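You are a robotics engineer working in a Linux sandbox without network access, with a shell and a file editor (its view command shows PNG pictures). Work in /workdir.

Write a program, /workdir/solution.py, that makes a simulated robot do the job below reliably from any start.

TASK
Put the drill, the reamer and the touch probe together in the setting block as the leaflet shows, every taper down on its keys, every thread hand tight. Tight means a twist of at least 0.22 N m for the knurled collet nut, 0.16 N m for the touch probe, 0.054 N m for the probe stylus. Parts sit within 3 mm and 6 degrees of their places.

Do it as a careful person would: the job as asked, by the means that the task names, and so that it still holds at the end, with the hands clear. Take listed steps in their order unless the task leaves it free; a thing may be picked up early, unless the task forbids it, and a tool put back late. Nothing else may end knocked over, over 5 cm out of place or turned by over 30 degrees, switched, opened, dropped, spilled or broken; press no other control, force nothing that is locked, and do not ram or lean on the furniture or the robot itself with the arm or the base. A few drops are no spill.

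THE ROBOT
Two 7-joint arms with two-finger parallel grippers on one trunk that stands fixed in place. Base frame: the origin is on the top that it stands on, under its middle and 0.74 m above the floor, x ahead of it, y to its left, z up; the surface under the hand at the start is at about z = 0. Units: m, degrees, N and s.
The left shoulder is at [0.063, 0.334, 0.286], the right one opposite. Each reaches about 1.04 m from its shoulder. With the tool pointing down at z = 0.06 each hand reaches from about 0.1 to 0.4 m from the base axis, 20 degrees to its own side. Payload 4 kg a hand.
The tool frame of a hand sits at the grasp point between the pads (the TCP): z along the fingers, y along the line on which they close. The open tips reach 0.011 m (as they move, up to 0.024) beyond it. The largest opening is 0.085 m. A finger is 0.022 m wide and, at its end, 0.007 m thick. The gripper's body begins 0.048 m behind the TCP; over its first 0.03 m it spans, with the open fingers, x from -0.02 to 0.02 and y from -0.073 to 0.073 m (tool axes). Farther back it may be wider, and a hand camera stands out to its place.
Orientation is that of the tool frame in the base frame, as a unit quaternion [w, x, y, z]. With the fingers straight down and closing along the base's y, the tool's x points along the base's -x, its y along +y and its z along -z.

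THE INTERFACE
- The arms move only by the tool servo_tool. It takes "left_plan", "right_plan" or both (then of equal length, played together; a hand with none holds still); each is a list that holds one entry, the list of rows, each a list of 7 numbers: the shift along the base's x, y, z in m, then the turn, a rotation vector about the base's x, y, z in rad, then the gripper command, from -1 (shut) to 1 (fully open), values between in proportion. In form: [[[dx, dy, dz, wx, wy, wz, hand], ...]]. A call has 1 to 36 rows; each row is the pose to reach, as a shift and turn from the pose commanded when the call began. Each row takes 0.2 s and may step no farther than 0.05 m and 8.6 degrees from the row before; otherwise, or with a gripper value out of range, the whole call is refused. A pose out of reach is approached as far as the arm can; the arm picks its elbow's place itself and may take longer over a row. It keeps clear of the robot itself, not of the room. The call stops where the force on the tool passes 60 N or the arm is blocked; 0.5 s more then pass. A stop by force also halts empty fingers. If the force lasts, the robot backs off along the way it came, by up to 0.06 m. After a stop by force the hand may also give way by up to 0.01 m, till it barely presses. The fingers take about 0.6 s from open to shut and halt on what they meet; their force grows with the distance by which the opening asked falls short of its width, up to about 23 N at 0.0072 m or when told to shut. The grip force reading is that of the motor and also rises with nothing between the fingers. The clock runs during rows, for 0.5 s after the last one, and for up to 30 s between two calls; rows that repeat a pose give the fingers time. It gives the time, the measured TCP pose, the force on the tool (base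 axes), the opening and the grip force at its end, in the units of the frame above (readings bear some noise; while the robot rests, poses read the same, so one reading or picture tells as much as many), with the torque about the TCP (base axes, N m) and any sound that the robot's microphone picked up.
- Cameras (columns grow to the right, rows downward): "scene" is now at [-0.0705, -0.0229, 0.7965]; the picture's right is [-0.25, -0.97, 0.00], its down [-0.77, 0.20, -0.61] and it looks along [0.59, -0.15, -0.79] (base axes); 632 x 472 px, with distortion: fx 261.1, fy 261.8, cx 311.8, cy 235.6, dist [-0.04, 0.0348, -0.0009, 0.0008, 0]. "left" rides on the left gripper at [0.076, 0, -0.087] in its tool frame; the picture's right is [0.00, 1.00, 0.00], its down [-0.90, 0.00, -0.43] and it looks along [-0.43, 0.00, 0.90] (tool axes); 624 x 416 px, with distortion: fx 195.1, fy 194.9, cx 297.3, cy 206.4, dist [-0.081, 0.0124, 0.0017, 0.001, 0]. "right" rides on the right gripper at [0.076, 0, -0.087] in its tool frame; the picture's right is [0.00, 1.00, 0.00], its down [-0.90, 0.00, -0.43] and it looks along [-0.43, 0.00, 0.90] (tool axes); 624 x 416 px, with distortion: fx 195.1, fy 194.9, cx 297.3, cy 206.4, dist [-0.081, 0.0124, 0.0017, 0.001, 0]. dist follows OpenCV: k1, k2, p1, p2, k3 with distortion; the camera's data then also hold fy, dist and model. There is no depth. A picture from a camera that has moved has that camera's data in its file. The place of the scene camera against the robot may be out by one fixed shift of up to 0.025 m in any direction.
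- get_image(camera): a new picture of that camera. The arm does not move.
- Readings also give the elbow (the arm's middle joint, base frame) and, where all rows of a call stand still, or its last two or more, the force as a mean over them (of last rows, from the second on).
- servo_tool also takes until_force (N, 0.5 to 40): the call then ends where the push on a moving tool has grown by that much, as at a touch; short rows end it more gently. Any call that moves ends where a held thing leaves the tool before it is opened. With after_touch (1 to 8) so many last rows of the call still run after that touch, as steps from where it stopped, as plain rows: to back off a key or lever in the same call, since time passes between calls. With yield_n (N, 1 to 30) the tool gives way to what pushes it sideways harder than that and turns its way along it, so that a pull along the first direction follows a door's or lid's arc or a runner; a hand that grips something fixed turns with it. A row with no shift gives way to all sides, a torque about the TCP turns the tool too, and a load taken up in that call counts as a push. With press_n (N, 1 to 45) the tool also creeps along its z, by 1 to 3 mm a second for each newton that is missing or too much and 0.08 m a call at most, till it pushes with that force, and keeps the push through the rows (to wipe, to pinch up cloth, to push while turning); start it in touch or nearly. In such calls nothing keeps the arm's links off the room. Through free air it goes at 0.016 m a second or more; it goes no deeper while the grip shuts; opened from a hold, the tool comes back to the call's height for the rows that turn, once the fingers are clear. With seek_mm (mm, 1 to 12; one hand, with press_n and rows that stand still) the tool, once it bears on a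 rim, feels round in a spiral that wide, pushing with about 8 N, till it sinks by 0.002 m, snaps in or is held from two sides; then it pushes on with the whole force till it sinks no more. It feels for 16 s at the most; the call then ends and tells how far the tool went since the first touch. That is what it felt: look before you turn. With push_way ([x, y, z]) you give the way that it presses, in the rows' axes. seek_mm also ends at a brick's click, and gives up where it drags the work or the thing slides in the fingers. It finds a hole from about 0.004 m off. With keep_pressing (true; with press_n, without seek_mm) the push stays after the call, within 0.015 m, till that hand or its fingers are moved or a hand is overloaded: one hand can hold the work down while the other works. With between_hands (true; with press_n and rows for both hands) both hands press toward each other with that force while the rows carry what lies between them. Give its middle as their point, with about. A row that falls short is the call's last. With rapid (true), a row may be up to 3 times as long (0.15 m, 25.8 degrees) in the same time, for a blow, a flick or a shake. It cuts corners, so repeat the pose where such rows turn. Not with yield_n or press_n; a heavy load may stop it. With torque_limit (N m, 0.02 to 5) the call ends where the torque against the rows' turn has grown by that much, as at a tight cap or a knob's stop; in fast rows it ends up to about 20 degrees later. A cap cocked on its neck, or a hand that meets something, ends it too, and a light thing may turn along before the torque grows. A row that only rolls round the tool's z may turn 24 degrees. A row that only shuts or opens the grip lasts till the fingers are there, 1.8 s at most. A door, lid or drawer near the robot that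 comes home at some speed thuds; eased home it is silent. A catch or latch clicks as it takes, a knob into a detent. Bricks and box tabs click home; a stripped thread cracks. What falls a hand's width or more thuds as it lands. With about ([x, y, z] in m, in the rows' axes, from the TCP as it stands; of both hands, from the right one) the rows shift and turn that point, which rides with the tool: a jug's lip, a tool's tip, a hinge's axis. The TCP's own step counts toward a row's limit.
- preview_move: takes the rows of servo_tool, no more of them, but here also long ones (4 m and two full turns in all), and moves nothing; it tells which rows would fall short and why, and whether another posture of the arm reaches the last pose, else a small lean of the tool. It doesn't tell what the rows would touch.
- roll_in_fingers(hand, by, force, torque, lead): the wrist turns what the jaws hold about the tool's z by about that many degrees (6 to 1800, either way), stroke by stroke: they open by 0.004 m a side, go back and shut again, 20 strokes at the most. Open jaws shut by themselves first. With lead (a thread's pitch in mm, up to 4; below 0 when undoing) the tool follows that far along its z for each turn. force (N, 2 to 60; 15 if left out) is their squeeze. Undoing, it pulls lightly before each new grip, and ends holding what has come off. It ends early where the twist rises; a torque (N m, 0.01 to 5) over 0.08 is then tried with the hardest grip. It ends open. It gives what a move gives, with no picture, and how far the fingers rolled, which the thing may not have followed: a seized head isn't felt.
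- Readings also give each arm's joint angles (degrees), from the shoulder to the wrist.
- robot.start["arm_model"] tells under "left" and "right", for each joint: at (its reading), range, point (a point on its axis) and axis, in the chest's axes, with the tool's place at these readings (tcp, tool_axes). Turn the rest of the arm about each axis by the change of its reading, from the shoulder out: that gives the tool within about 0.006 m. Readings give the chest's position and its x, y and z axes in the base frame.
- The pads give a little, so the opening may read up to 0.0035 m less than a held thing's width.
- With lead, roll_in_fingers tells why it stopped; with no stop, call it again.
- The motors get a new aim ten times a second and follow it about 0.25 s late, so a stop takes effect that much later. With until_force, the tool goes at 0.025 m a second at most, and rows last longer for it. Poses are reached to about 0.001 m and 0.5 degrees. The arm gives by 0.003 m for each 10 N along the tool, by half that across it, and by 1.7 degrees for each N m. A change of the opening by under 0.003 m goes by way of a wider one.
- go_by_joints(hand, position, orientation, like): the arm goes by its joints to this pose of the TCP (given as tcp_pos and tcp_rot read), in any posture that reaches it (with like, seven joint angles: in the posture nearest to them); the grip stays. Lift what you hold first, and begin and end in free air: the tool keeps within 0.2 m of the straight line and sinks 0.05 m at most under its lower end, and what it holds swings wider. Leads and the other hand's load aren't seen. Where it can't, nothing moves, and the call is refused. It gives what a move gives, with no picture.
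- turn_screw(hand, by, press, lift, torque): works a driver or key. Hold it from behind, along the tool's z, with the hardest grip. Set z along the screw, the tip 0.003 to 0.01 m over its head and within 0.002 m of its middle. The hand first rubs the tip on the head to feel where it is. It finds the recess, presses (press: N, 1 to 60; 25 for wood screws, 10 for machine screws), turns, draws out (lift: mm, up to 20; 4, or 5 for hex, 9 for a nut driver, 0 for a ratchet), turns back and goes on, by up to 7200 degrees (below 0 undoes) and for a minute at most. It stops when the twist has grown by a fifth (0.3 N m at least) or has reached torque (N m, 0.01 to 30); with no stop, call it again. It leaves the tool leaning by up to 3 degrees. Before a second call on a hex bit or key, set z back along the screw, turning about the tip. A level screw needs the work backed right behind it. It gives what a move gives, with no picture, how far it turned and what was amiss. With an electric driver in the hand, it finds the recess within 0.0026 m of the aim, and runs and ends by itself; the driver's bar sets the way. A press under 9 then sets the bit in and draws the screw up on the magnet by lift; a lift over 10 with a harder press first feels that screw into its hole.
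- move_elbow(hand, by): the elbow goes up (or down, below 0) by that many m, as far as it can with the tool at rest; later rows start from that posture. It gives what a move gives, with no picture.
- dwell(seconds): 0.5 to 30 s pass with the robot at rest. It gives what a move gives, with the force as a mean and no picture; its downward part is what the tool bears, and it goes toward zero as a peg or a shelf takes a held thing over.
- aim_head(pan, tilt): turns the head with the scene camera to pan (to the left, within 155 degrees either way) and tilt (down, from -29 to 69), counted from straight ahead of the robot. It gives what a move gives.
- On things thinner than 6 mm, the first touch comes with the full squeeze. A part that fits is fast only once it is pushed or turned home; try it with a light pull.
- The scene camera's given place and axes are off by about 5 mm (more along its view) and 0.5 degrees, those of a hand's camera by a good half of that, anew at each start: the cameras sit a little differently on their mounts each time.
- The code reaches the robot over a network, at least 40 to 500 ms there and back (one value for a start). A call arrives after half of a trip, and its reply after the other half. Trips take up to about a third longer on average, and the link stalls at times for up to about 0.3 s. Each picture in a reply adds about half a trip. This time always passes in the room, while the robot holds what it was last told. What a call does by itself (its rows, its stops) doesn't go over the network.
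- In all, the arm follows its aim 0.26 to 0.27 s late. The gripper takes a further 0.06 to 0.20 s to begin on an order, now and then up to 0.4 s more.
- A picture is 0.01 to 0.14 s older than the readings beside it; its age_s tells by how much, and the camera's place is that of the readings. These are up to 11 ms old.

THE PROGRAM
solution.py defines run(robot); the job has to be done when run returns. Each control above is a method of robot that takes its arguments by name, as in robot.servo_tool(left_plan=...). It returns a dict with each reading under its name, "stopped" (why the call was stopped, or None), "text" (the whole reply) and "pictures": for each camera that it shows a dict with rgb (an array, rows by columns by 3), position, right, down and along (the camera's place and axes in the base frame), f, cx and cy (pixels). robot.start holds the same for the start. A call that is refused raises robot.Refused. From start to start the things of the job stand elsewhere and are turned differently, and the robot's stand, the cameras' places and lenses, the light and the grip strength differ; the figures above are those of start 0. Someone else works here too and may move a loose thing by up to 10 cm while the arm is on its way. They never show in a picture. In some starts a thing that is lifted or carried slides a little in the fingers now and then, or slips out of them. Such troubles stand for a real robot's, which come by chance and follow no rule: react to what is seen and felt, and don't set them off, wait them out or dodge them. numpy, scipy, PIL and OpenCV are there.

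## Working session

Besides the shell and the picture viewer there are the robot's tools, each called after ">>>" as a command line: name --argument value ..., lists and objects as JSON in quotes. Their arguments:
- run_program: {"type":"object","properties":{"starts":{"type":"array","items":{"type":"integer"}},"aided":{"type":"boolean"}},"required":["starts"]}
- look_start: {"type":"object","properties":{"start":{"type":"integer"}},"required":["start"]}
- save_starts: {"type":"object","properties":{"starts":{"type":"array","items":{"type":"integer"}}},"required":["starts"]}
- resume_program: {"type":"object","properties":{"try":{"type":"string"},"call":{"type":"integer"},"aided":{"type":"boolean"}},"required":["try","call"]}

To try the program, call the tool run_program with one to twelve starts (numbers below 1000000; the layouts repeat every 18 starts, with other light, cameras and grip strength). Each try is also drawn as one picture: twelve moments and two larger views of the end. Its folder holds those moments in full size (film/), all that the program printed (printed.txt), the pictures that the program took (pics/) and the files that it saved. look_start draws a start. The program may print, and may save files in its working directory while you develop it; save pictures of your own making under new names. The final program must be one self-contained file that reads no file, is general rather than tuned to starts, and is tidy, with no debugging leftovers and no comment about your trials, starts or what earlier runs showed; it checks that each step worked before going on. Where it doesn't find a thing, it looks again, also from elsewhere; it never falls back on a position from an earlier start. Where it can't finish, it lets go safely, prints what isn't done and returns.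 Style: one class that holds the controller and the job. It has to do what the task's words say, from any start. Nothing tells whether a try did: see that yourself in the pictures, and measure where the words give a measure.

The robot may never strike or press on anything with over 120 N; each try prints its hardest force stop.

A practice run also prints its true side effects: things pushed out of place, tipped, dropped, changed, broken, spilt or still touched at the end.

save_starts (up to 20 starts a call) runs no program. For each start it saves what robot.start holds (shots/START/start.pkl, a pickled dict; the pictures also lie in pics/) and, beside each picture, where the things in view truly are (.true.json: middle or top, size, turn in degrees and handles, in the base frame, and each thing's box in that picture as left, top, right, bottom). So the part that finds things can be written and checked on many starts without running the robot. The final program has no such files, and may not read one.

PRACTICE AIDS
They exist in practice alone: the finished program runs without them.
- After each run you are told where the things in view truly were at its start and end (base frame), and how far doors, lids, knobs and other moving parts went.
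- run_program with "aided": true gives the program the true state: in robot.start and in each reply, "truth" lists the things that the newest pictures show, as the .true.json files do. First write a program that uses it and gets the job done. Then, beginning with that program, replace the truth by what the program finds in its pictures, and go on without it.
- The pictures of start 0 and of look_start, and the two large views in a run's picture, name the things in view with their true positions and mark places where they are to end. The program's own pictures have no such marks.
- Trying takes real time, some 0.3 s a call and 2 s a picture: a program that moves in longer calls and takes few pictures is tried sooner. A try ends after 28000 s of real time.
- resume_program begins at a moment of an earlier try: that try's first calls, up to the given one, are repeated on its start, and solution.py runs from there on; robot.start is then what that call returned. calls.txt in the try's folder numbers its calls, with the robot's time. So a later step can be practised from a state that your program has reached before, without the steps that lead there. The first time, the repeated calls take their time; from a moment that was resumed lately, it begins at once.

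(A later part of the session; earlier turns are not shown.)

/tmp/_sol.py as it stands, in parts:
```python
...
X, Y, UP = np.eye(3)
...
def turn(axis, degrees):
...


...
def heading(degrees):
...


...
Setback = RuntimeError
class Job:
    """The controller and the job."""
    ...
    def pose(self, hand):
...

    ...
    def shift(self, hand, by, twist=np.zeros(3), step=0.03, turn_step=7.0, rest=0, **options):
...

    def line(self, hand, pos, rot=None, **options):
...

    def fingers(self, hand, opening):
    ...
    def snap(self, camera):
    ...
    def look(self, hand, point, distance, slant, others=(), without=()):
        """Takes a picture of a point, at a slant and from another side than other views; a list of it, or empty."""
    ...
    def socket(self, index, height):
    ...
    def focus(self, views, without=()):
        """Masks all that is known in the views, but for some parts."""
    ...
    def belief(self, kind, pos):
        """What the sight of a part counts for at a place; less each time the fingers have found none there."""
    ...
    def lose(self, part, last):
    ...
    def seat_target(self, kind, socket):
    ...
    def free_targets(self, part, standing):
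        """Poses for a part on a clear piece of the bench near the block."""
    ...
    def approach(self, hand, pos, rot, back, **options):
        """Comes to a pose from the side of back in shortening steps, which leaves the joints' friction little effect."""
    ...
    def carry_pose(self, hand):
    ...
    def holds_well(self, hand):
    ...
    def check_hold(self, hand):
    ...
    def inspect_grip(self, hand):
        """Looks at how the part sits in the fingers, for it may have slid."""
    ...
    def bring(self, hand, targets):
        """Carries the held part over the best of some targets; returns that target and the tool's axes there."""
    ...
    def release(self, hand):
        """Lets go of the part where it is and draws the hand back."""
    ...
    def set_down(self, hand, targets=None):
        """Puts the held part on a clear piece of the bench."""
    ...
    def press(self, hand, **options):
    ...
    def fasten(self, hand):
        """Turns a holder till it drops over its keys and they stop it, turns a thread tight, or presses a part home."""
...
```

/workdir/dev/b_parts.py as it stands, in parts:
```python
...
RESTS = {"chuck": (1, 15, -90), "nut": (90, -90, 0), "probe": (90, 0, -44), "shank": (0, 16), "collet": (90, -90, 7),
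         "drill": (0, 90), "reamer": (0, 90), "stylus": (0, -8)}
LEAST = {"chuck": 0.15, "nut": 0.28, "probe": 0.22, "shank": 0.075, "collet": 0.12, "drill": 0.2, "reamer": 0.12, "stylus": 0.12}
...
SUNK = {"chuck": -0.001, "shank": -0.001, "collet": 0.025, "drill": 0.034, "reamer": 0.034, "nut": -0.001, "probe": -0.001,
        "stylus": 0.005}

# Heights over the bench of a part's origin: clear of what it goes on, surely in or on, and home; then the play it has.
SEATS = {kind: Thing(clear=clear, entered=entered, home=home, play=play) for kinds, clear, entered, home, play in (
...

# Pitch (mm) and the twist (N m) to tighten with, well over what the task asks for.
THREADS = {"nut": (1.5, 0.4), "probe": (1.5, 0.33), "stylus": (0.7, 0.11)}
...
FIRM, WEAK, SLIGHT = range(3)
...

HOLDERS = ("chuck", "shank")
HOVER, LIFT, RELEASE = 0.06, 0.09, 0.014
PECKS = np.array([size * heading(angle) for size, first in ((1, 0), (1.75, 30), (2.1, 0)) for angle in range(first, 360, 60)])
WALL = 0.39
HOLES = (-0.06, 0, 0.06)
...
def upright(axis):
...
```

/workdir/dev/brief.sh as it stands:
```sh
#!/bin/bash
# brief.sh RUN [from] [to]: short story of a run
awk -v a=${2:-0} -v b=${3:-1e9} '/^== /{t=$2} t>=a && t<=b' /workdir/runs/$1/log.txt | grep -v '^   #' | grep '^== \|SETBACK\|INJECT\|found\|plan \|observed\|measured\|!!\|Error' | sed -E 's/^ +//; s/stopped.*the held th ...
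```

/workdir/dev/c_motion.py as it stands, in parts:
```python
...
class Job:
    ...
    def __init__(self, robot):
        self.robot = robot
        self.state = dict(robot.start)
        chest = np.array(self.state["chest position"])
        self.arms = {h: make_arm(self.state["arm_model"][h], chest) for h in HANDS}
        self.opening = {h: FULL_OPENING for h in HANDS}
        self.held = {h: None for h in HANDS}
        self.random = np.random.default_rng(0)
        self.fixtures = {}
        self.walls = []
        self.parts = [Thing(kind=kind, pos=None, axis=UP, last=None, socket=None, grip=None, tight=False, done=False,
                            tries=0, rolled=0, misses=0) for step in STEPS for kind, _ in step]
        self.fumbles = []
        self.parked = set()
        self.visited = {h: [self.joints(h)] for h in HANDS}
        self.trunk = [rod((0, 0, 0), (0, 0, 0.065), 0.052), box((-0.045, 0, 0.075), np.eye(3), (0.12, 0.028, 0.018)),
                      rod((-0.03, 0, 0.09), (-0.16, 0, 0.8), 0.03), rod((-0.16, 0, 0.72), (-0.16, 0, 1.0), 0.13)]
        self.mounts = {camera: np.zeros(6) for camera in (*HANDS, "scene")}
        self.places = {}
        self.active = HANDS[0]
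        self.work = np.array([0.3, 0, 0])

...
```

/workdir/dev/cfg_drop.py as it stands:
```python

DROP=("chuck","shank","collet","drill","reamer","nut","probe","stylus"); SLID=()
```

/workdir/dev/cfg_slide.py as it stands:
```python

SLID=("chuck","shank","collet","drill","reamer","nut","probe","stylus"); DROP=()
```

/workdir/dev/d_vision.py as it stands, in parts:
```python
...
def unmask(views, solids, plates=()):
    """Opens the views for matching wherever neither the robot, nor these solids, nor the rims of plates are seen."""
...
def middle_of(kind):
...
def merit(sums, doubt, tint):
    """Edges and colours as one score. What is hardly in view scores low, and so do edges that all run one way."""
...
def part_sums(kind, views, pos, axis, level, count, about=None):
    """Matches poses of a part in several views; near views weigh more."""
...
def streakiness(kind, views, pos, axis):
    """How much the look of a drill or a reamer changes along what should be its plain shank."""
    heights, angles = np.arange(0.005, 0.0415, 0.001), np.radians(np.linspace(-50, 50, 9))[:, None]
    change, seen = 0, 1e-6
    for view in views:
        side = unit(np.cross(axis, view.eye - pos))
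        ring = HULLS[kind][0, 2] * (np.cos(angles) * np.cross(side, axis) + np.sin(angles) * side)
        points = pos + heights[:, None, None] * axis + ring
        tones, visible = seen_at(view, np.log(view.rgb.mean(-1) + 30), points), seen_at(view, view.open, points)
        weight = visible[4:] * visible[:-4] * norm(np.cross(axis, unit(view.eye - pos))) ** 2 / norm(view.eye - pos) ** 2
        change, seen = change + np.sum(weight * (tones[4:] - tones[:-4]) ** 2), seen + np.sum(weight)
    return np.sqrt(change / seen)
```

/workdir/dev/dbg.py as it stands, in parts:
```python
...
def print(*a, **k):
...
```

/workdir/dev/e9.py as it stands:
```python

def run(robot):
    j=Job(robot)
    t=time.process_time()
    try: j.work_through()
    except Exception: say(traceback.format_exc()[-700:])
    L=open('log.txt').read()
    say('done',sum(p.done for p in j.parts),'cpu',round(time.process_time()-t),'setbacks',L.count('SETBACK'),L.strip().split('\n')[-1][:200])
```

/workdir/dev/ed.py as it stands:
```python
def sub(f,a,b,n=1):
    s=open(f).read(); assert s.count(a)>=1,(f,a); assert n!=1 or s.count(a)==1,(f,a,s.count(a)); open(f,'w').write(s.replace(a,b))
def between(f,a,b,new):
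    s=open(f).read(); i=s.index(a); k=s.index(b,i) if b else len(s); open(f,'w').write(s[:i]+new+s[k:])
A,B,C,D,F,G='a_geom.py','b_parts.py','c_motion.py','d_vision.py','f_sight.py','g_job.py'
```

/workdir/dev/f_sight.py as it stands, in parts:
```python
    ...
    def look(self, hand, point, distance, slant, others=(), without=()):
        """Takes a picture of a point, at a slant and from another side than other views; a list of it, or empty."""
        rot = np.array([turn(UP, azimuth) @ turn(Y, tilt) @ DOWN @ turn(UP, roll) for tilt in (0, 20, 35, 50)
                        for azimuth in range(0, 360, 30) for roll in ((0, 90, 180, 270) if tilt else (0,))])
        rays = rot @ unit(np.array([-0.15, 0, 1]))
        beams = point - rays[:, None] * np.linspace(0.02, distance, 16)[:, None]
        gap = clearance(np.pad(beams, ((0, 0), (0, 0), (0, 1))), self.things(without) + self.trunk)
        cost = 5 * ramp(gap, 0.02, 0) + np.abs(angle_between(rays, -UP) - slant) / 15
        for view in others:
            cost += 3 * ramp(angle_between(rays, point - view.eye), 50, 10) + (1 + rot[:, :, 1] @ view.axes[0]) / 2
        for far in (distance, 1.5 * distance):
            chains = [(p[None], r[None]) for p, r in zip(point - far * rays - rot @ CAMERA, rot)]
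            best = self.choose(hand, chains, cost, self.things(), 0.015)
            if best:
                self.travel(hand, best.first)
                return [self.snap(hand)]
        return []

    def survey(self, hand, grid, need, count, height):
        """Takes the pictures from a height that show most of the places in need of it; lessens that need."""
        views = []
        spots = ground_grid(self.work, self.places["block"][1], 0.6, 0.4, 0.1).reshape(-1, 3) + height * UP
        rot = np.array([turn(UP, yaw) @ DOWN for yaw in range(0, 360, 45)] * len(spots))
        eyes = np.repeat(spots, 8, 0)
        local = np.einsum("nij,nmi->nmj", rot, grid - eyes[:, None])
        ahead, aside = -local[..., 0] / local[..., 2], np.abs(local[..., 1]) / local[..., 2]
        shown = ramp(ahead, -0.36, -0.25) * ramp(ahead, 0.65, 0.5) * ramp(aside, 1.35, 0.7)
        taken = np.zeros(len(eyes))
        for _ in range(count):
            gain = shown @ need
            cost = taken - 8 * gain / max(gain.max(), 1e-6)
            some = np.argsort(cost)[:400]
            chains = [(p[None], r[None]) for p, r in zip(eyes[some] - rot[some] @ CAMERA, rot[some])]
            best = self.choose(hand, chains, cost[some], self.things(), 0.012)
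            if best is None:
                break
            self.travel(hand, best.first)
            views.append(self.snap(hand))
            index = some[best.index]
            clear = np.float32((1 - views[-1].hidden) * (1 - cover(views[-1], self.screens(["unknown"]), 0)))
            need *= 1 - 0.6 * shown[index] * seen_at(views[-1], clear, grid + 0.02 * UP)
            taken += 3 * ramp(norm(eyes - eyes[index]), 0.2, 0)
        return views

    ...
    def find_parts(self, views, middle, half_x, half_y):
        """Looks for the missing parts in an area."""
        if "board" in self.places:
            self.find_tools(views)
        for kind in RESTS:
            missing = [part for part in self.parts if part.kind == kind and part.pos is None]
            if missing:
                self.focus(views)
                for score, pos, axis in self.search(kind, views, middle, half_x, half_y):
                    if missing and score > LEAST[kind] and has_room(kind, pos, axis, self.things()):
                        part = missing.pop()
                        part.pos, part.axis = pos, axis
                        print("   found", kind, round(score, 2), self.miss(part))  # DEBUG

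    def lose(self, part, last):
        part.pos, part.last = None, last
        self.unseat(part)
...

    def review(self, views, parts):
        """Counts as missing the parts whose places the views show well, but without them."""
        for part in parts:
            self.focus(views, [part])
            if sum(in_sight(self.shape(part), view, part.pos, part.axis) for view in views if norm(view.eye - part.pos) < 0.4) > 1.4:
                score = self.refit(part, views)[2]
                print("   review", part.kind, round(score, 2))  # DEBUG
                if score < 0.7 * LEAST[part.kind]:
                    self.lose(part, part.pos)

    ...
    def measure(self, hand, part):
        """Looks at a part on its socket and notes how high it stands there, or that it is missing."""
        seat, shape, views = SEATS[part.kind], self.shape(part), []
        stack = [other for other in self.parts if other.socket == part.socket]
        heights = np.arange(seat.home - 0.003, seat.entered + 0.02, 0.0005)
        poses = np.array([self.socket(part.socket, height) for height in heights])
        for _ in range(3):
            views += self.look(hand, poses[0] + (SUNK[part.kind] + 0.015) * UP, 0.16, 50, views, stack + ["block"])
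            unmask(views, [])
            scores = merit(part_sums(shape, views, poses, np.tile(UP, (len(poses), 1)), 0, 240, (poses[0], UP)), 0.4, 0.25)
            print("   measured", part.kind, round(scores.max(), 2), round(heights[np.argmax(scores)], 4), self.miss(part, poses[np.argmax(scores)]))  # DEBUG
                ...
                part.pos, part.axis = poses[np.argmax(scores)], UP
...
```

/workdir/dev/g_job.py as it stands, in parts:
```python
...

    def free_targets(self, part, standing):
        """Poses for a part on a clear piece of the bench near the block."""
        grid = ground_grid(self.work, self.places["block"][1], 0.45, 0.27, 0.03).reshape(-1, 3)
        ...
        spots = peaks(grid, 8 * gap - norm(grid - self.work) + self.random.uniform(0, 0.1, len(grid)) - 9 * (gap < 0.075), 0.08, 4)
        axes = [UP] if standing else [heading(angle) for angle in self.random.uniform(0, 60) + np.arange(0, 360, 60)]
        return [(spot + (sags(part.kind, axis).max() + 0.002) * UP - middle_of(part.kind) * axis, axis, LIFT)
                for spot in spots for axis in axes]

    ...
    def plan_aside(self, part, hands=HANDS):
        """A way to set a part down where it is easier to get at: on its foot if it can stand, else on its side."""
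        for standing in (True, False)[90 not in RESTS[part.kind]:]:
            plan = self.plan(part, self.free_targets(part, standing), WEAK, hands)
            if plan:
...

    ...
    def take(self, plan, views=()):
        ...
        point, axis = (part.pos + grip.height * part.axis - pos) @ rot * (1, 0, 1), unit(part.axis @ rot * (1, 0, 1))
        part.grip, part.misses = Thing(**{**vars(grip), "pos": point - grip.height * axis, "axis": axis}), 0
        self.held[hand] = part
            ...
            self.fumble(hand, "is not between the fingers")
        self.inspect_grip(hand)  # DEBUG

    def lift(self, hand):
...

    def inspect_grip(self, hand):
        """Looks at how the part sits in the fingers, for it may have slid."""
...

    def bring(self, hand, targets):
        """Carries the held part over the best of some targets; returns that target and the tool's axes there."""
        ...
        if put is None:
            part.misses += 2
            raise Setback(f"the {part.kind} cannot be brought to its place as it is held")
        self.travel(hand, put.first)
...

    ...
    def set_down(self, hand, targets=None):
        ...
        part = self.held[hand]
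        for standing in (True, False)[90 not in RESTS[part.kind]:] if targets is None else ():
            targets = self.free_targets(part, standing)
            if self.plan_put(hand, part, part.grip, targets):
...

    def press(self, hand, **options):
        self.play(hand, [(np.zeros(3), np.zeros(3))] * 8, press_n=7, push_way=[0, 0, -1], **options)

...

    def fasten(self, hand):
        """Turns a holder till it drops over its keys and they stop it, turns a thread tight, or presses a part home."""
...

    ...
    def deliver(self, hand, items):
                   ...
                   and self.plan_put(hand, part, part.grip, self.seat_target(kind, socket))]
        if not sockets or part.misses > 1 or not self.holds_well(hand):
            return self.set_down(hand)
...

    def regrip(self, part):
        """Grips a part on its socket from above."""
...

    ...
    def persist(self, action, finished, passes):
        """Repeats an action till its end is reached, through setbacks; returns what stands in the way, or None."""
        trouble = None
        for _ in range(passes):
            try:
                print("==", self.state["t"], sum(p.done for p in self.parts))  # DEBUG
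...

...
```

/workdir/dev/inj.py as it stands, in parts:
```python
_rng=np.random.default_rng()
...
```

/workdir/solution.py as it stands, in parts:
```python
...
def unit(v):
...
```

```bash
cd /workdir/dev; cat off.py; cat t26.py | head -30; cat t21.py | head -40
```

```text
"""offline helpers: from off import *"""
import sys,time,os; sys.path.insert(0,'/workdir/dev')
from vlib import load,sheet,pickle,json,glob
for f in ('a_geom.py','b_parts.py','d_vision.py','c_motion.py','f_sight.py','g_job.py'):
    if os.path.exists('/workdir/dev/'+f): pass
_src=''.join(open('/workdir/dev/'+f).read() for f in ('a_geom.py','b_parts.py','d_vision.py','c_motion.py','f_sight.py','g_job.py') if os.path.exists('/workdir/dev/'+f))
open('/tmp/_sol.py','w').write(_src); exec(compile(_src,'/tmp/_sol.py','exec'))
np.set_printoptions(precision=4, suppress=True, linewidth=200)
_d=open('/workdir/dev/dbg.py').read(); exec(_d[_d.index('_NAMES='):])
def show(view,s=1):
    return cv2.resize(np.uint8(view.rgb[:,:,::-1]),None,fx=s,fy=s,interpolation=cv2.INTER_CUBIC)
def dots(im,view,P,col=(0,255,0),s=1,r=1):
    uv,d=project(view,np.asarray(P).reshape(-1,3))
    for (u,v) in (uv[d>0.01]+0.5)*s-0.5:
        if abs(u)<1e4 and abs(v)<1e4: cv2.circle(im,(int(u*16),int(v*16)),int(r*16),col,-1,cv2.LINE_AA,4)
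def outline(view,kind,pos,axis,n=160):
    sight=view.eye-pos-middle_of(kind)*axis; side=unit(np.cross(axis,sight)+1e-9); F=np.stack([np.cross(side,axis),side,axis],-1)
    p=round_pattern(kind,np.round(angle_between(axis,sight)),round(norm(sight),2),n); return pos+p.points@F.T
def zoom(view,P,half,size,draw=()):
    uv,d=project(view,np.asarray(P,float)); s=size/(2*half/d*view.lens[0,0]); M=np.array([[s,0,size/2-s*uv[0]],[0,s,size/2-s*uv[1]]])
    im=cv2.warpAffine(np.uint8(view.rgb[:,:,::-1]),M,(size,size),flags=cv2.INTER_CUBIC)
    for Q,col in draw:
        for u,v in project(view,Q)[0]@M[:,:2].T+M[:,2]:
            if abs(u)<1e4 and abs(v)<1e4: cv2.circle(im,(int(u*16),int(v*16)),12,col,-1,cv2.LINE_AA,4)
    return im
def quat(q): return Rotation.from_quat([*q[1:],q[0]]).as_matrix()
class _R: pass
def replay(run,upto=99,calibrated=True):
    """Job + views from the dumps of a run"""
    n=int(run.split('start')[1]); fs=sorted(glob.glob(f'/workdir/runs/{run}/v*.pkl'))[:upto]
    ds=[pickle.load(open(f,'rb')) for f in fs]
    r=_R(); r.start=dict(ds[0][1]); r.start['pictures']={d[2]:d[0] for d in ds[:3]}
    j=Job(r); views=[j.view_of(d[2],d[0]) for d in ds[:3]]; j.find_block(views); truth={}
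    views=[]
    for d in ds:
        j.state.update(d[1])
        if d[2]!='scene': views.append(j.view_of(d[2],d[0]))
        for t in d[1].get('truth',[]): truth[(t['name'],round(t['centre'][0],2),round(t['centre'][1],2))]=t
    j.state['truth']=list(truth.values())
    return j,views,list(truth.values())
NAMES={'chuck':'collet chuck','shank':'probe shank','collet':'collet','nut':'knurled collet nut','probe':'touch probe','drill':'twist drill','reamer':'reamer','stylus':'probe stylus'}
def err(kind,pos,axis,truth):
    m=pos+middle_of(kind)*axis
    ts=[t for t in truth if t['name']==NAMES[kind]]
    if not ts: return None
    t=min(ts,key=lambda t:norm(m-t['centre']))
    return ((m-t['centre'])*1000).round(1).tolist(), round(float(angle_between(axis,UP))),t['tilt']
def ready(run):
    j,views,truth=replay(run)
    f=f'/tmp/{run}.cal'
    if not os.path.exists(f):
        j.find_fixtures(views); j.calibrate(views); j.find_fixtures(views,0.036); pickle.dump((j.places,j.mounts),open(f,'wb'))
    places,j.mounts=pickle.load(open(f,'rb'))
    for k,(p,R) in places.items(): j.put(k,np.array([p[0],p[1],np.radians(bearing(R[:,0]))]))
    for v in views: mount(v,j.mounts[v.camera]); paint(v,j.work,j.things())
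    j.focus(views)
    return j,views,truth
def true_fit(j,views,t):
    kind=[k for k in NAMES if NAMES[k]==t['name']][0]
    if t['tilt']<3: return kind,np.array(t['centre'])-middle_of(kind)*UP,UP
    axes=turn(UP,np.arange(0,360,5))@turn(Y,t['tilt']-90)@X; pos=np.array(t['centre'])-middle_of(kind)*axes
    i=np.argmax(merit(part_sums(kind,views,pos,axes,1,160),1,.3))
    return kind,*fit_loose(kind,views,pos[i],axes[i],0.002,(1,1,0,0,0,0))

RUNS=['016_start0','016_start4','016_start7','016_start9']+['017_start%d'%n for n in (1,2,3,5,6,8,10,11)]
def at_view(run,n):
    """Job as it was at view n of a run"""
    d0=pickle.load(open(f'/workdir/runs/{run}/v001.pkl','rb')); d=pickle.load(open(f'/workdir/runs/{run}/v{n:03d}.pkl','rb'))
    r=_R(); r.start=dict(d0[1]); j=Job(r); j.state.update(d[1]); e=d[3]
    j.mounts=e['mounts']; j.parts=e['parts']; j.held=e['held']; j.opening=e['opening']; j.active=e['active']
    for k,(p,R) in e['places'].items(): j.put(k,np.array([p[0],p[1],np.radians(bearing(R[:,0]))]))
    return j
def get_view(j,run,n):
    d=pickle.load(open(f'/workdir/runs/{run}/v{n:03d}.pkl','rb')); old=dict(j.state); j.state.update(d[1]); v=j.view_of(d[2],d[0]); v.truth=d[1].get('truth',[]); v.state=d[1]; j.state=old; return v
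def layout(n):
    """Job with all parts known, right after exploring"""
    f=f'/tmp/layout{n}.pkl'
    if not os.path.exists(f):
        run=[r for r in RUNS if r.endswith(f'start{n}')]
        if run:
            j,views,truth=ready(run[0]); j.parts=pickle.load(open(f'/tmp/{run[0]}.parts','rb'))
        else:
            for run in sorted(glob.glob(f'/workdir/runs/*_start{n}'))[::-1]:
                L=open(run+'/log.txt').read() if os.path.exists(run+'/log.txt') else ''
                if '\n== ' in L: break
            k=int(L[L.index('\n== '):].split('view ')[1].split()[0]); j=at_view(os.path.basename(run),k)
        pickle.dump((j.robot.start,j.state,j.places,[(p.kind,p.pos,p.axis) for p in j.parts]),open(f,'wb'))
    start,state,places,parts=pickle.load(open(f,'rb'))
    r=_R(); r.start=start; j=Job(r); j.state.update(state)
    for k,(p,R) in places.items(): j.put(k,np.array([p[0],p[1],np.radians(bearing(R[:,0]))]))
    for p,(k,pos,axis) in zip(j.parts,parts): assert p.kind==k; p.pos,p.axis=pos,axis
    return j
def displace(j,p,rng,far=0.1):
    m0=p.pos+middle_of(p.kind)*p.axis
    for _ in range(200):
        m=m0+heading(rng.uniform(0,360))*rng.uniform(0.05,far); rise=rng.choice([r for r in RESTS[p.kind]][:2] if p.kind in HOLDERS else RESTS[p.kind][:1])
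        ax=UP if rise==90 else turn(UP,rng.uniform(0,360))@turn(Y,-rise)@X
        m[2]=sags(p.kind,ax).max(); pos=m-middle_of(p.kind)*ax
        feet=[rod(at_height(a.shoulder,0),a.shoulder,0.06) for a in j.arms.values()]
        if clearance(part_spheres(p.kind,pos,ax),j.things([p])+j.trunk+j.walls+feet)>0.002: p.pos,p.axis=pos,ax; return True
def inhand(runs):
    for run in runs:
        L=open(f'/workdir/runs/{run}/log.txt').read().split('\n')
        for n in [int(L[i-1].split()[1]) for i,l in enumerate(L) if 'in hand' in l and 'view' in L[i-1]]:
            j=at_view(run,n); yield run,n,j,j.active,j.held[j.active],get_view(j,run,n)
from off import *
# polarity statistic on lying tools, after a refit
for run in sys.argv[1:]:
    L=open(f'/workdir/runs/{run}/log.txt').read().split('\n'); last=None
    for i,l in enumerate(L):
        for kind in ('drill','reamer'):
            if f'observed {kind}' in l and l.endswith('/90'):
                ns=[int(x.split()[1]) for x in L[:i] if x.startswith('   view')][-2:]
                j=at_view(run,ns[1]); views=[get_view(j,run,n) for n in ns]; p=[p for p in j.parts if p.kind==kind][0]
                t=[t for v in views for t in v.truth if t['name']==NAMES[kind]]
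                if not t or (last is not None and norm(np.array(t[0]['centre'])-last)<0.002): continue
                last=np.array(t[0]['centre']); j.state['truth']=t; p.pos=None; j.focus(views)
                fits=j.search(kind,views,last,0.03,0.03)
                if not fits: print(run,ns,'none'); continue
                s,pos,ax=fits[0]; L2=2*middle_of(kind)
                a,b=streakiness(kind,views,pos,ax),streakiness(kind,views,pos+L2*ax,-ax)
                if b<a: pos,ax,a,b=pos+L2*ax,-ax,b,a
                print(run,ns,kind,round(s,2),j.miss(p,pos,ax),round(a,3),round(b,3))
                im=zoom(views[0],last,0.055,240,[((pos+np.linspace(0,.01,5)[:,None]*ax),(0,0,255))]); globals().setdefault('ims',[]).append(im)
sheet(ims,5,'a')
from off import *
rng=np.random.default_rng(0)
for n in map(int,sys.argv[1:]):
    j=layout(n)
    for h in HANDS: j.state[h+'_joint angles']=np.degrees(j.raised(h)).tolist()
    j.parked={'right'}; j.active='left'
    for p,s in zip(j.parts[:3],(0,1,2)):
        if p.pos is None: print(n,p.kind,'missing'); continue
        out=[]
        for name,f in (('seat',lambda:j.plan_seat(p,s)),('aside',lambda:j.plan_aside(p)),('pull',lambda:j.plan_pull(p)),('room',lambda:j.plan_room(p)[0])):
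            t=time.process_time(); pl=f()
            out.append(f"{name}:{(pl.hand[0],pl.part.kind,pl.grip.height,pl.grip.tilt,pl.grip.hold,round(pl.total,1)) if pl else None} {time.process_time()-t:.1f}s")
            if pl: break
        print(n,p.kind,p.pos.round(3),' | '.join(out),flush=True)
```

```bash
cd /workdir/dev; cat > /tmp/e.py <<'E'
from ed import *
between(B,'# Heights over the bench of a part','# Pitch (mm)','''# Heights over the bench of a part's origin: clear of what it goes on, on the rim of that, surely in or on, and home.
# Then the play that it has there.
SEATS = {kind: Thing(clear=clear, rim=rim, entered=entered, home=home, play=play)
         for kinds, clear, rim, entered, home, play in (
             (("chuck", "shank"), 0.152, 0.142, 0.11, 0.078, 0.003), (("collet",), 0.136, 0.132, 0.121, 0.108, 0.0025),
             (("drill", "reamer"), 0.146, 0.142, 0.128, 0.108, 0.0012), (("nut",), 0.203, 0.132, 0.1275, 0.12, 0.0015),
             (("probe",), 0.125, 0.121, 0.116, 0.108, 0.002), (("stylus",), 0.154, 0.1505, 0.1486, 0.1445, 0.0008))
         for kind in kinds}

# Where to feel for a seat, in steps of its play: along the pads, where a part may have slid or swung, and across them.
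# The second place is one on the rim, which tells how far the part stands out of the fingers.
PECKS = np.array([(0, 0), (0, 2.2)] + sorted(((i + j % 2 / 2, 0.87 * j) for i in range(-5, 6) for j in range(-2, 3)),
                                             key=lambda peck: np.hypot(0.4 * peck[0], peck[1]))[:27])

''')
between(B,'PECKS = np.array([size','WALL =','')
sub(B,'HOLDERS = ("chuck", "shank")','HOLDERS, CUTTERS = ("chuck", "shank"), ("drill", "reamer")')
sub(B,'WALL = 0.39','PATIENCE = 2400\nWALL = 0.39')
sub(D,'change, seen = 0, 1e-6','change, seen = 1.5, 500')
sub(C,'tries=0, rolled=0, misses=0)','tries=0, rolled=0, askew=False)')

sub(F,'''        for view in others:
            cost += 3''','''        cost += self.random.uniform(0, 0.3, len(cost))
        for view in others:
            cost += 3''')
sub(F,'''.reshape(-1, 3) + height * UP
        rot = np.array([turn(UP, yaw)''','''.reshape(-1, 3) + height * UP
        spots[:, :2] += self.random.uniform(-0.03, 0.03, 2)
        rot = np.array([turn(UP, yaw)''')
sub(F,'''    def review(self, views, parts):''','''    def tell_ends(self, part, views):
        """A drill or a reamer that lies about has much the same outline both ways round; its shank is the plain end."""
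        if part.kind in CUTTERS and not upright(part.axis):
            self.focus(views, [part])
            ways = [(part.pos, part.axis), (part.pos + 2 * middle_of(part.kind) * part.axis, -part.axis)]
            print("   ends", [round(streakiness(part.kind, views, *way), 3) for way in ways])  # DEBUG
            part.pos, part.axis = min(ways, key=lambda way: streakiness(part.kind, views, *way))

    def review(self, views, parts):''')
sub(F,'''        part.pos, part.axis = pos, axis
        print("   observed"''','''        part.pos, part.axis = pos, axis
        self.tell_ends(part, views)
        print("   observed"''')
between(F,'        heights = np.arange(seat.home - 0.003',None,'''        heights = np.arange(seat.home - 0.004, seat.entered + 0.02, 0.0005)
        poses = np.array([self.socket(part.socket, height) for height in heights])
        for _ in range(3):
            views += self.look(hand, poses[0] + (SUNK[part.kind] + 0.016) * UP, 0.16, 50, views, stack + ["block"])
            unmask(views, [])
            scores = merit(part_sums(shape, views, poses, np.tile(UP, (len(poses), 1)), 0, 240, (poses[0], UP)), 0.4, 0.25)
            best = np.argmax(scores)
            print("   measured", part.kind, round(scores[best], 2), round(heights[best], 4), self.miss(part, poses[best], UP))  # DEBUG
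            if len(views) > 1 and best > 2 and scores[best] * self.belief(part.kind, poses[best]) > 0.9 * LEAST[part.kind]:
                part.pos, part.axis = poses[best], UP
                return
        self.lose(part, poses[0])
''')

sub(G,'''    def free_targets(self, part, standing):
        """Poses for a part on a clear piece of the bench near the block."""''','''    def free_targets(self, part, rise):
        """Poses for a part on a clear piece of the bench near the block, with its axis rising at an angle."""''')
sub(G,'''        axes = [UP] if standing else [heading(angle) for angle in self.random.uniform(0, 60) + np.arange(0, 360, 60)]
''','''        axes = [UP] if rise == 90 else turn(UP, self.random.uniform(0, 60) + np.arange(0, 360, 60)) @ turn(Y, -rise) @ X
''')
sub(G,'''        for standing in (True, False)[90 not in RESTS[part.kind]:]:
            plan = self.plan(part, self.free_targets(part, standing), WEAK, hands)''','''        for rise in (90, 0)[90 not in RESTS[part.kind]:]:
            plan = self.plan(part, self.free_targets(part, rise), WEAK, hands)''')
sub(G,'''        for standing in (True, False)[90 not in RESTS[part.kind]:] if targets is None else ():
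            targets = self.free_targets(part, standing)''','''        for rise in (90, 0, 25, 45)[90 not in RESTS[part.kind]:] if targets is None else ():
            targets = self.free_targets(part, rise)''')
sub(G,'''            part.pos, part.axis = pos, axis
        rot = swing''','''            part.pos, part.axis = pos, axis
            self.tell_ends(part, [*views, view])
            if part.axis @ axis < 0:
                raise Setback(f"the {part.kind} lies the other way round")
        rot = swing''')
sub(G,'part.grip, part.misses = Thing(**{**vars(grip), "pos": point - grip.height * axis, "axis": axis}), 0','part.grip, part.askew = Thing(**{**vars(grip), "pos": point - grip.height * axis, "axis": axis}), False')
sub(G,'            part.misses += 2\n','            part.askew = True\n')
sub(G,'''        self.inspect_grip(hand)
        return put''','''        self.inspect_grip(hand)  # DEBUG
        return put''')
between(G,'    def inspect_grip','    def bring','')
between(G,'    def press(self, hand','    def fasten','''    def press(self, hand):
        self.play(hand, [(np.zeros(3), np.zeros(3))] * 8, press_n=7, push_way=[0, 0, -1])

    def foot_height(self, hand):
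        self.check_hold(hand)
        print("   foot", self.carry_pose(hand)[0] - self.socket(self.held[hand].aim, 0))  # DEBUG
        return self.carry_pose(hand)[0][2]

    def sound(self, hand, place, rot, level):
        """Lowers the held part from a level over a place till it sinks no more; returns its height there."""
        part = self.held[hand]
        seat, base = SEATS[part.kind], place - rot @ part.grip.pos
        touched = self.approach(hand, base + level * UP, rot, UP, until_force=5)
        if not touched and level > seat.home + 0.05:
            touched = self.line(hand, base + (seat.home + 0.03) * UP, rot, step=0.005, rest=1, until_force=5)["stopped"]
        if not touched:
            self.line(hand, base + (seat.home - 0.003) * UP, rot, step=0.0025, until_force=4)
        height, before = self.foot_height(hand), np.inf
        while min(seat.entered, seat.home + 0.008) < height < before - 0.005:
            self.press(hand)
            height, before = self.foot_height(hand), height
        return height

    def insert(self, hand, socket):
        """Puts the held part into or onto its place; where it meets the rim, it feels for the place round about."""
        part = self.held[hand]
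        part.aim = socket  # DEBUG
        seat = SEATS[part.kind]
        rot = self.bring(hand, self.seat_target(part.kind, socket))[1]
        level, rims, limit = seat.clear, [], seat.entered - 0.002 * (part.grip.tilt > 0)
        for offset in seat.play * PECKS @ (np.cross(rot[:, 1], UP), rot[:, 1]):
            height = self.sound(hand, self.socket(socket, 0) + offset, rot, level)
            if height < limit:
                part.socket = socket
                return
            if height < seat.rim + 0.009:
                rims.append(height)
                limit = max(rims) - seat.rim + seat.entered
            level = min(height, seat.clear + 0.006) + 0.004
            self.shift(hand, (level + 0.012 - height) * UP, step=0.008)
        part.askew = True
        self.shift(hand, max(0, seat.clear + 0.02 - self.foot_height(hand)) * UP, step=0.01)
        raise Setback(f"the {part.kind} does not go in")

''')
between(G,'        if not sockets or part.misses','    def regrip','''        if not sockets or part.askew or not self.holds_well(hand):
            return self.set_down(hand)
        self.insert(hand, sockets[0])
        if part.grip.tilt == 0:
            self.fasten(hand)
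        self.release(hand)

''')
sub(G,'''        trouble = None
        for _ in range(passes):
            try:''','''        trouble, end = None, self.state["t"] + PATIENCE
        for _ in range(passes):
            if self.state["t"] > end:
                break
            try:''')
s=open('dbg.py').read()
s+='''
def _inspect(self, hand):
    part, view = self.held[hand], self.snap(hand)
    (tcp, rot), (pos, axis) = self.pose(hand), self.carry_pose(hand)
    print("   in hand", part.kind, part.grip.tilt, round(part.grip.cost, 1), "believed", self.miss(part, pos, axis, rot))
Job.inspect_grip=_inspect
'''
open('dbg.py','w').write(s)
E
python /tmp/e.py 2>&1 || PYTHONPATH=. python /tmp/e.py; grep -n 'misses\|SLIDE\|standing' *_*.py | grep -v '^cfg'
```

```text
Traceback (most recent call last):
  File "/tmp/e.py", line 1, in <module>
    from ed import *
ModuleNotFoundError: No module named 'ed'
c_motion.py:274:        """A posture with the arm standing up over its own foot."""
f_sight.py:133:        def misses(values):
f_sight.py:151:            values = least_squares(misses, values, loss="soft_l1", f_scale=0.4, x_scale=0.003).x
f_sight.py:152:            print("calibration", len(marks), np.sqrt(np.mean(misses(values) ** 2)), values[:12] * 1000)  # DEBUG
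```

```bash
cd /workdir/dev; python - <<'E'
from ed import *
between('inj.py','        part.slid=1;','Job.lift','''        part.slid=1; up=unit(UP@self.pose(hand)[1]*(1,0,1)); d=_rng.uniform(0.002,0.007)*up
        if _rng.random()<0.5: d=d+np.cross(up,Y)*_rng.uniform(0.0015,0.004)*_rng.choice([-1,1])
        part.grip.pos=part.grip.pos+d; print('INJECT slide',part.kind,d)
''')
for f in ('cfg_drop.py','cfg_slide.py'):
    s=open(f).read()+'PATIENCE=1000\n'; open(f,'w').write(s)
E
./build.sh dbg.py inj.py cfg_slide.py e9.py; cat fake.py | head -30; python -m pyflakes ../solution.py 2>&1 | head
```

```text
"""kinematic stand-in for the robot, to shake out bugs"""
import pickle,sys,numpy as np,importlib.util,time
from scipy.spatial.transform import Rotation
def loadsol(path='/workdir/solution.py'):
    sp=importlib.util.spec_from_file_location('sol',path); m=importlib.util.module_from_spec(sp); sp.loader.exec_module(m); return m
class Fake:
    class Refused(Exception): pass
    def __init__(s,m,n):
        s.m=m; s.start=pickle.load(open(f'/workdir/shots/{n}/start.pkl','rb')); s.S={k:v for k,v in s.start.items() if k!='arm_model'}
        s.arms={h:m.make_arm(s.start['arm_model'][h],np.array(s.start['chest position'])) for h in m.HANDS}
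        s.q={h:np.radians(s.start[h+'_joint angles']) for h in m.HANDS}
    def out(s):
        for h in s.m.HANDS:
            _,_,p,R=s.m.forward(s.arms[h],s.q[h]); x=Rotation.from_matrix(R).as_quat()
            s.S[h+'_tcp_pos']=p.tolist(); s.S[h+'_tcp_rot']=[x[3],*x[:3]]; s.S[h+'_joint angles']=np.degrees(s.q[h]).tolist()
        s.S['t']=round(s.S['t'],1); return dict(s.S)
    def servo_tool(s,left_plan=None,right_plan=None,**k):
        h='left' if left_plan else 'right'; rows=np.array((left_plan or right_plan)[0]); _,_,p,R=s.m.forward(s.arms[h],s.q[h])
        assert len(rows)<=36
        d=np.diff(rows[:,:6],axis=0,prepend=np.zeros((1,6))); assert np.linalg.norm(d[:,:3],axis=1).max()<=0.05 and np.degrees(np.linalg.norm(d[:,3:],axis=1)).max()<=24
        for r in rows: s.q[h]=s.m.refine(s.arms[h],s.q[h],p+r[:3],Rotation.from_rotvec(r[3:6]).as_matrix()@R)[0]
        s.S[h+'_opening']=(rows[-1,6]+1)/2*0.085 or 0.04; s.S['t']+=0.8+0.2*len(rows); return s.out()
    def go_by_joints(s,hand,position,orientation,like):
        s.S['t']+=1.5+0.048*np.abs(np.degrees(s.q[hand])-like).max(); s.q[hand]=np.radians(like); return s.out()
    def get_image(s,camera):
        p=dict(s.start['pictures'][camera])
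        if camera!='scene':
            _,_,q,R=s.m.forward(s.arms[camera],s.q[camera]); p['position']=q+R@s.m.CAMERA; p['right']=R@[0,1,0]; p['down']=R@[-.9,0,-.436]; p['along']=R@[-.436,0,.9]
        return dict(s.out(),pictures={camera:p})
    def __getattr__(s,n): return lambda **k: s.out()
python3.13: No module named pyflakes
```

>>> run_program --starts '[6,7,9,10]' --aided true

```text
start 6: the program ran to its end; ended at 1405 s after 523 calls; force stops 0; side effects: none; picture: runs/023_start6/film.png
truly, at the start (base frame, m): collet chuck middle [0.421, -0.126, 0.022], turned -56.0 degrees; collet middle [0.317, -0.303, 0.017], turned -2.0 degrees; collet chuck middle [0.447, -0.052, 0.023], turned -82.0 degrees; collet middle [0.311, -0.016, 0.017], turned -16.0 degrees; twist drill middle [0.608, -0.342, 0.049], turned -31.0 degrees; reamer middle [0.576, -0.393, 0.042], turned -31.0 degrees; probe shank middle [0.351, 0.071, 0.019], turned 125.0 degrees; knurled collet nut middle [0.498, -0.217, 0.014], turned -48.0 degrees; knurled collet nut middle [0.501, -0.537, 0.014], turned -96.0 degrees; touch probe middle [0.265, -0.265, 0.021], turned -165.0 degrees; probe stylus middle [0.545, -0.444, 0.043], turned -31.0 degrees; leaflet middle [0.73, -0.173, 0.133], turned -47.0 degrees; tool board middle [0.576, -0.393, 0.011], turned -31.0 degrees; taper carrier middle [0.191, -0.002, 0.037], turned -47.0 degrees
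truly, at the end (base frame, m): collet chuck middle [0.307, -0.117, 0.073], turned 135.0 degrees; collet middle [0.378, -0.187, 0.125], turned -33.0 degrees; collet chuck middle [0.378, -0.187, 0.073], turned 135.0 degrees; collet middle [0.308, -0.117, 0.125], turned -33.0 degrees; twist drill middle [0.308, -0.117, 0.153], turned 11.0 degrees; reamer middle [0.378, -0.187, 0.146], turned -4.0 degrees; probe shank middle [0.449, -0.258, 0.068], turned -46.0 degrees; knurled collet nut middle [0.378, -0.187, 0.133], turned -38.0 degrees; knurled collet nut middle [0.307, -0.117, 0.133], turned -25.0 degrees; touch probe middle [0.449, -0.258, 0.129], turned 150.0 degrees; probe stylus middle [0.449, -0.258, 0.172], turned -18.0 degrees
done 11 cpu 109 setbacks 0 All parts are seated and the threads are tight.

start 7: the program ran to its end; ended at 1890 s after 743 calls; force stops 0; side effects: none; picture: runs/023_start7/film.png
truly, at the start (base frame, m): collet chuck middle [0.276, -0.049, 0.024], turned -122.0 degrees; collet middle [0.531, -0.216, 0.017], turned -141.0 degrees; collet chuck middle [0.232, -0.232, 0.02], turned 5.0 degrees; collet middle [0.206, -0.278, 0.011], turned -20.0 degrees; twist drill middle [0.596, -0.342, 0.049], turned -63.0 degrees; reamer middle [0.543, -0.369, 0.042], turned -63.0 degrees; probe shank middle [0.132, 0.064, 0.019], turned -15.0 degrees; knurled collet nut middle [0.374, -0.396, 0.014], turned -47.0 degrees; knurled collet nut middle [0.486, -0.048, 0.014], turned -144.0 degrees; touch probe middle [0.32, -0.332, 0.021], turned 171.0 degrees; probe stylus middle [0.489, -0.396, 0.043], turned -63.0 degrees; leaflet middle [0.737, -0.192, 0.133], turned -42.0 degrees; tool board middle [0.543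, -0.369, 0.011], turned -63.0 degrees
truly, at the end (base frame, m): collet chuck middle [0.378, -0.187, 0.073], turned 135.0 degrees; collet chuck middle [0.308, -0.117, 0.073], turned 137.0 degrees; collet middle [0.378, -0.187, 0.125], turned 85.0 degrees; twist drill middle [0.307, -0.117, 0.153], turned -16.0 degrees; reamer middle [0.378, -0.187, 0.146], turned -34.0 degrees; probe shank middle [0.449, -0.258, 0.068], turned 135.0 degrees; knurled collet nut middle [0.378, -0.187, 0.133], turned -38.0 degrees; knurled collet nut middle [0.308, -0.117, 0.133], turned -166.0 degrees; touch probe middle [0.449, -0.258, 0.129], turned -131.0 degrees; probe stylus middle [0.449, -0.258, 0.172], turned -27.0 degrees
done 11 cpu 171 setbacks 2 All parts are seated and the threads are tight.

start 9: the program ran to its end; ended at 1614 s after 546 calls; force stops 0; side effects: none; picture: runs/023_start9/film.png
truly, at the start (base frame, m): collet chuck middle [0.186, 0.155, 0.023], turned 60.0 degrees; collet middle [0.439, 0.003, 0.017], turned 164.0 degrees; collet chuck middle [0.373, -0.171, 0.024], turned 135.0 degrees; collet middle [0.026, -0.151, 0.017], turned -178.0 degrees; twist drill middle [0.398, -0.42, 0.049], turned -54.0 degrees; reamer middle [0.349, -0.456, 0.042], turned -54.0 degrees; probe shank middle [0.216, -0.043, 0.023], turned 124.0 degrees; knurled collet nut middle [0.223, -0.246, 0.014], turned 8.0 degrees; knurled collet nut middle [0.311, -0.301, 0.014], turned -38.0 degrees; touch probe middle [0.364, -0.035, 0.021], turned -174.0 degrees; probe stylus middle [0.301, -0.491, 0.043], turned -54.0 degrees; tool board middle [0.349, -0.456, 0.011], turned -54.0 degrees; leaflet middle [0.706, -0.291, 0.133], turned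 -61.0 degrees; taper carrier middle [0.178, 0.011, 0.037], turned -41.0 degrees
truly, at the end (base frame, m): collet chuck middle [0.307, -0.187, 0.073], turned 135.0 degrees; collet chuck middle [0.236, -0.117, 0.073], turned 136.0 degrees; collet middle [0.308, -0.187, 0.125], turned -146.0 degrees; twist drill middle [0.236, -0.116, 0.153], turned -79.0 degrees; reamer middle [0.307, -0.187, 0.146], turned -25.0 degrees; probe shank middle [0.378, -0.258, 0.068], turned -44.0 degrees; knurled collet nut middle [0.236, -0.117, 0.133], turned -17.0 degrees; knurled collet nut middle [0.307, -0.187, 0.133], turned -62.0 degrees; touch probe middle [0.378, -0.258, 0.129], turned 173.0 degrees; probe stylus middle [0.378, -0.258, 0.172], turned 10.0 degrees
done 11 cpu 107 setbacks 0 All parts are seated and the threads are tight.

start 10: the program ran to its end; ended at 1701 s after 660 calls; force stops 0; side effects: none; picture: runs/023_start10/film.png
truly, at the start (base frame, m): collet chuck middle [0.375, -0.044, 0.021], turned -92.0 degrees; collet middle [0.383, 0.12, 0.017], turned 120.0 degrees; collet chuck middle [0.082, -0.162, 0.023], turned 51.0 degrees; collet middle [0.237, -0.328, 0.017], turned 36.0 degrees; twist drill middle [0.596, -0.315, 0.049], turned -55.0 degrees; reamer middle [0.547, -0.35, 0.042], turned -55.0 degrees; probe shank middle [0.454, -0.051, 0.019], turned -141.0 degrees; knurled collet nut middle [0.313, -0.521, 0.014], turned 92.0 degrees; knurled collet nut middle [0.493, -0.207, 0.014], turned 69.0 degrees; touch probe middle [0.322, -0.229, 0.021], turned 41.0 degrees; probe stylus middle [0.497, -0.384, 0.043], turned -55.0 degrees; tool board middle [0.547, -0.35, 0.011], turned -55.0 degrees; taper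 carrier middle [0.177, -0.028, 0.037], turned -45.0 degrees
truly, at the end (base frame, m): collet chuck middle [0.308, -0.117, 0.073], turned 136.0 degrees; collet chuck middle [0.378, -0.188, 0.073], turned -45.0 degrees; collet middle [0.378, -0.188, 0.125], turned 52.0 degrees; twist drill middle [0.307, -0.117, 0.153], turned -4.0 degrees; reamer middle [0.378, -0.188, 0.146], turned -26.0 degrees; probe shank middle [0.449, -0.258, 0.068], turned -44.0 degrees; knurled collet nut middle [0.308, -0.117, 0.133], turned 170.0 degrees; knurled collet nut middle [0.378, -0.188, 0.133], turned 59.0 degrees; touch probe middle [0.449, -0.258, 0.129], turned 12.0 degrees; probe stylus middle [0.449, -0.258, 0.172], turned -42.0 degrees
done 11 cpu 127 setbacks 0 All parts are seated and the threads are tight.
```

```bash
cd /workdir/runs; for f in 023_start6 023_start7 023_start9 023_start10; do echo $f; awk '/INJECT slide/{printf "\n%s %s %s %s: ",$3,$4,$5,$6} /foot/{gsub(/[][]/,""); printf "%.0f ",$4*1000} /SETBACK/{printf "!%s ",$0}' $f/log.txt | cut -c1-200; echo; done; cd ../dev; ./brief.sh 023_start7 | cut -c1-3500
```

```text
023_start6

chuck [ 0.0035 -0.: 96 90 87 
chuck [ 0.0014 0.: 84 
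shank [-0.0008 0. -0.0052]: 99 90 90 
collet [ 0. 0.: 111 
collet [-0.0015 0. -0.0035]: 112 
drill [ 0.0017 0.: 115 
reamer [ 0. -0.: 112 
nut [ 0. 0.: 127 
nut [ 0.0022 -0.: 130 130 138 138 130 130 
probe [-0.0001 0. -0.0042]: 117 117 125 125 117 117 
stylus [ 0.0031 0.: 156 156 156 156 156 156 154 156 156 156 152 152 

023_start7

chuck [-0.003 -0. -0.0065]: 96 91 
chuck [-0.0015 0. -0.0058]: 89 85 
shank [-0.0001 0. -0.0035]: 100 87 87 
collet [-0.0035 0. -0.0053]: 118 114 !SETBACK the collet is not between the fingers  
collet [ 0.0029 0.: !SETBACK the collet has slipped out  113 
drill [-0. 0. -0.0042]: 112 
reamer [ 0.0034 0.: 147 127 115 
nut [ 0. 0.: 129 129 138 136 129 129 
nut [ 0.0035 0.: 136 129 129 136 136 131 129 
probe [-0.0028 0. -0.0045]: 126 125 125 125 125 122 122 119 
stylus [ 0.002 0.: 150 150 153 150 151 151 151 151 152 151 151 151 152 152 152 152 152 152 152 152 152 152 152 152 152 152 152 152 152 152 155 154 156 156 152 152 

023_start9

chuck [-0.0055 0. -0.0009]: 83 
chuck [ 0.0045 0.: 119 104 95 89 84 
shank [-0.0015 -0. -0.0023]: 97 86 84 
collet [ 0. 0.: 111 
collet [ 0. 0.: 114 
drill [ 0.0013 0.: 142 125 110 
reamer [ 0.0012 0.: 110 
nut [ 0.002 0.: 128 128 136 136 128 128 
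nut [-0.0016 0. -0.0049]: 129 129 137 137 129 129 
probe [ 0. -0.: 123 118 118 126 126 118 118 
stylus [-0.0018 0. -0.0058]: 156 156 156 156 156 156 156 156 155 152 

023_start10

chuck [-0.0008 -0. -0.0054]: 106 98 91 87 
chuck [-0.0046 0. -0.0026]: 99 91 91 
shank [ 0.0009 0.: 91 85 
collet [ 0.0027 0.: 111 
collet [-0.0025 0. -0.0053]: 115 
drill [ 0.0034 0.: 149 149 149 149 149 149 149 149 149 149 149 149 149 149 149 149 149 149 149 149 149 149 149 149 149 149 149 149 149 149 115 
reamer [ 0. 0.: 114 
nut [-0.0023 0. -0.0043]: 129 129 136 136 128 128 
nut [ 0. 0.: 135 129 129 136 136 129 129 
probe [-0.0049 0. -0.0046]: 127 119 119 127 127 124 125 127 127 119 119 
stylus [ 0. -0.: 149 149 152 149 149 149 149 149 149 149 149 149 153 153 149 149 

@0;found chuck 0.22 err [2,0,1] 77/75;found nut 0.63 err [-0,-0,-0] 0/0;found nut 0.56 err [-0,-1,-0] 0/0;found probe 0.46 err [-0,-1,0] 0/0;found shank 0.13 err [-0,-0,0] 74/74;found collet 0.24 err [-0,-1,0] 0/0;found collet 0.19 err [-0,-0,0] 84/83;@97;meas chuck 0.05 0.074 err [30,-68,45] 0/91;meas chuck 0.03 0.074 err [30,-68,45] 0/91;meas chuck 0.04 0.074 err [30,-68,45] 0/91;meas chuck 0.06 0.0865 err [145,43,61] 0/75;meas chuck 0.03 0.074 err [145,43,49] 0/75;meas chuck 0.02 0.074 err [145,43,49] 0/75;found chuck 0.21 err [0,-0,0] 90/91;obs chuck 0.24 err [2,0,1] 79/75;plan chuck left 65 0.012 2.0 0.066 6.5 seat;INJECT slide chuck [-0.003  -0.     -0.0065];@291;@318;meas chuck 0.37 0.083 err [-2,-1,-1] 0/0;meas chuck 0.34 0.083 err [-2,-1,-1] 0/0;@357;meas chuck 0.37 0.0775 err [-1,-0,-0] 0/0;meas chuck 0.38 0.0775 err [-1,-0,-0] 0/0;@363;obs chuck 0.23 err [-0,-0,-1] 90/91;plan chuck right 75 0.012 3.3 0.066 6.3 seat;INJECT slide chuck [-0.0015  0.     -0.0058];@420;@444;meas chuck 0.4 0.0825 err [-1,-0,-1] 0/0;meas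 chuck 0.36 0.083 err [-1,-0,-1] 0/0;@480;meas chuck 0.35 0.077 err [-0,-1,-1] 0/0;meas chuck 0.38 0.077 err [-0,-1,-1] 0/0;@493;obs shank 0.14 err [-0,-0,0] 75/74;plan shank right 75 0.012 0.9 0.066 2.2 seat;INJECT slide shank [-0.0001  0.     -0.0035];@528;@551;meas shank 0.21 0.0835 err [-0,-1,-1] 0/0;meas shank 0.22 0.084 err [-0,-1,-0] 0/0;@591;meas shank 0.22 0.078 err [-0,0,-0] 0/0;meas shank 0.18 0.078 err [-0,0,-0] 0/0;@603;obs collet 0.29 err [0,-1,0] 0/0;plan collet right 0 0.03 0.0 0.045 0.5 seat;INJECT slide collet [-0.0035  0.     -0.0053];@627;@644;meas collet 0.37 0.107 err [-1,-0,-1] 0/0;meas collet 0.36 0.107 err [-1,-0,-1] 0/0;@653;obs collet 0.2 err [-0,-2,0] 82/83;plan collet right 20 0.03 2.7 0.037 7.2 seat;! the collet is not between the fingers ;@683;found collet 0.14 err [1,1,0] 82/83;obs collet 0.17 err [6,-3,2] 77/83;@711;obs collet 0.15 err [-1,-1,1] 80/83;plan collet left 75 0.03 2.5 0.045 4.5 seat;INJECT slide collet [ 0.0029  0.     -0.0036];@770;! the collet has slipped out ;@770;found collet 0.25 err [-0,-0,0] 180/180;obs collet 0.28 err [-0,-0,0] 180/180;plan collet left 160 0.02 6.1 0.045 8.7 aside;!! go_by_joints it found no way there; nothing moved;@871;obs collet 0.21 err [-0,-0,0] 82/83;plan collet right 60 0.03 2.2 0.045 3.9 seat;@921;@936;meas collet 0.22 0.108 err [-0,-1,0] 0/0;meas collet 0.25 0.108 err [-0,-1,0] 0/0;@968;meas collet 0.24 0.1085 err [-0,-0,0] 0/0;meas collet 0.3 0.1085 err [-0,-0,0] 0/0;@976;obs drill 0.65 err [-0,-0,-0] 0/0;plan drill right 0 0.07 0.0 0.03 0.5 seat;INJECT slide drill [-0.      0.     -0.0042];@999;@1016;meas drill 0.35 0.1075 err [-0,-0,-1] 0/0;meas drill 0.49 0.108 err [-0,-0,-0] 0/0;@1025;obs reamer 0.46 err [-1,-0,-0] 0/0;plan reamer right 0 0.06 0.0 0.029 0.4 seat;INJECT slide reamer [ 0.0034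  0.     -0.0066];@1049;@1067;meas reamer 0.18 0.1115 err [-0,-0,3] 0/0;meas reamer 0.22 0.1075 err [-0,-0,-0] 0/0;@1074;obs nut 0.43 err [0,-0,-0] 0/0;plan nut right 0 0.016 0.0 0.063 0.5 seat;INJECT slide nut [ 0.     0.    -0.005];@1101;@1229;meas nut 0.39 0.1205 err [-1,-0,1] 0/0;meas nut 0.39 0.12 err [-1,-0,0] 0/0;@1240;obs nut 0.56 err [-0,-0,-0] 0/0;plan nut right 0 0.016 0.0 0.063 0.7 seat;INJECT slide nut [ 0.0035  0.     -0.0047];@1270;@1398;meas nut 0.44 0.12 err [-0,-1,0] 0/0;meas nut 0.41 0.12 err [-0,-1,0] 0/0;@1407;obs probe 0.36 err [-0,-1,0] 0/0;plan probe right 0 0.016 0.0 0.064 1.7 seat;INJECT slide probe [-0.0028  0.     -0.0045
```

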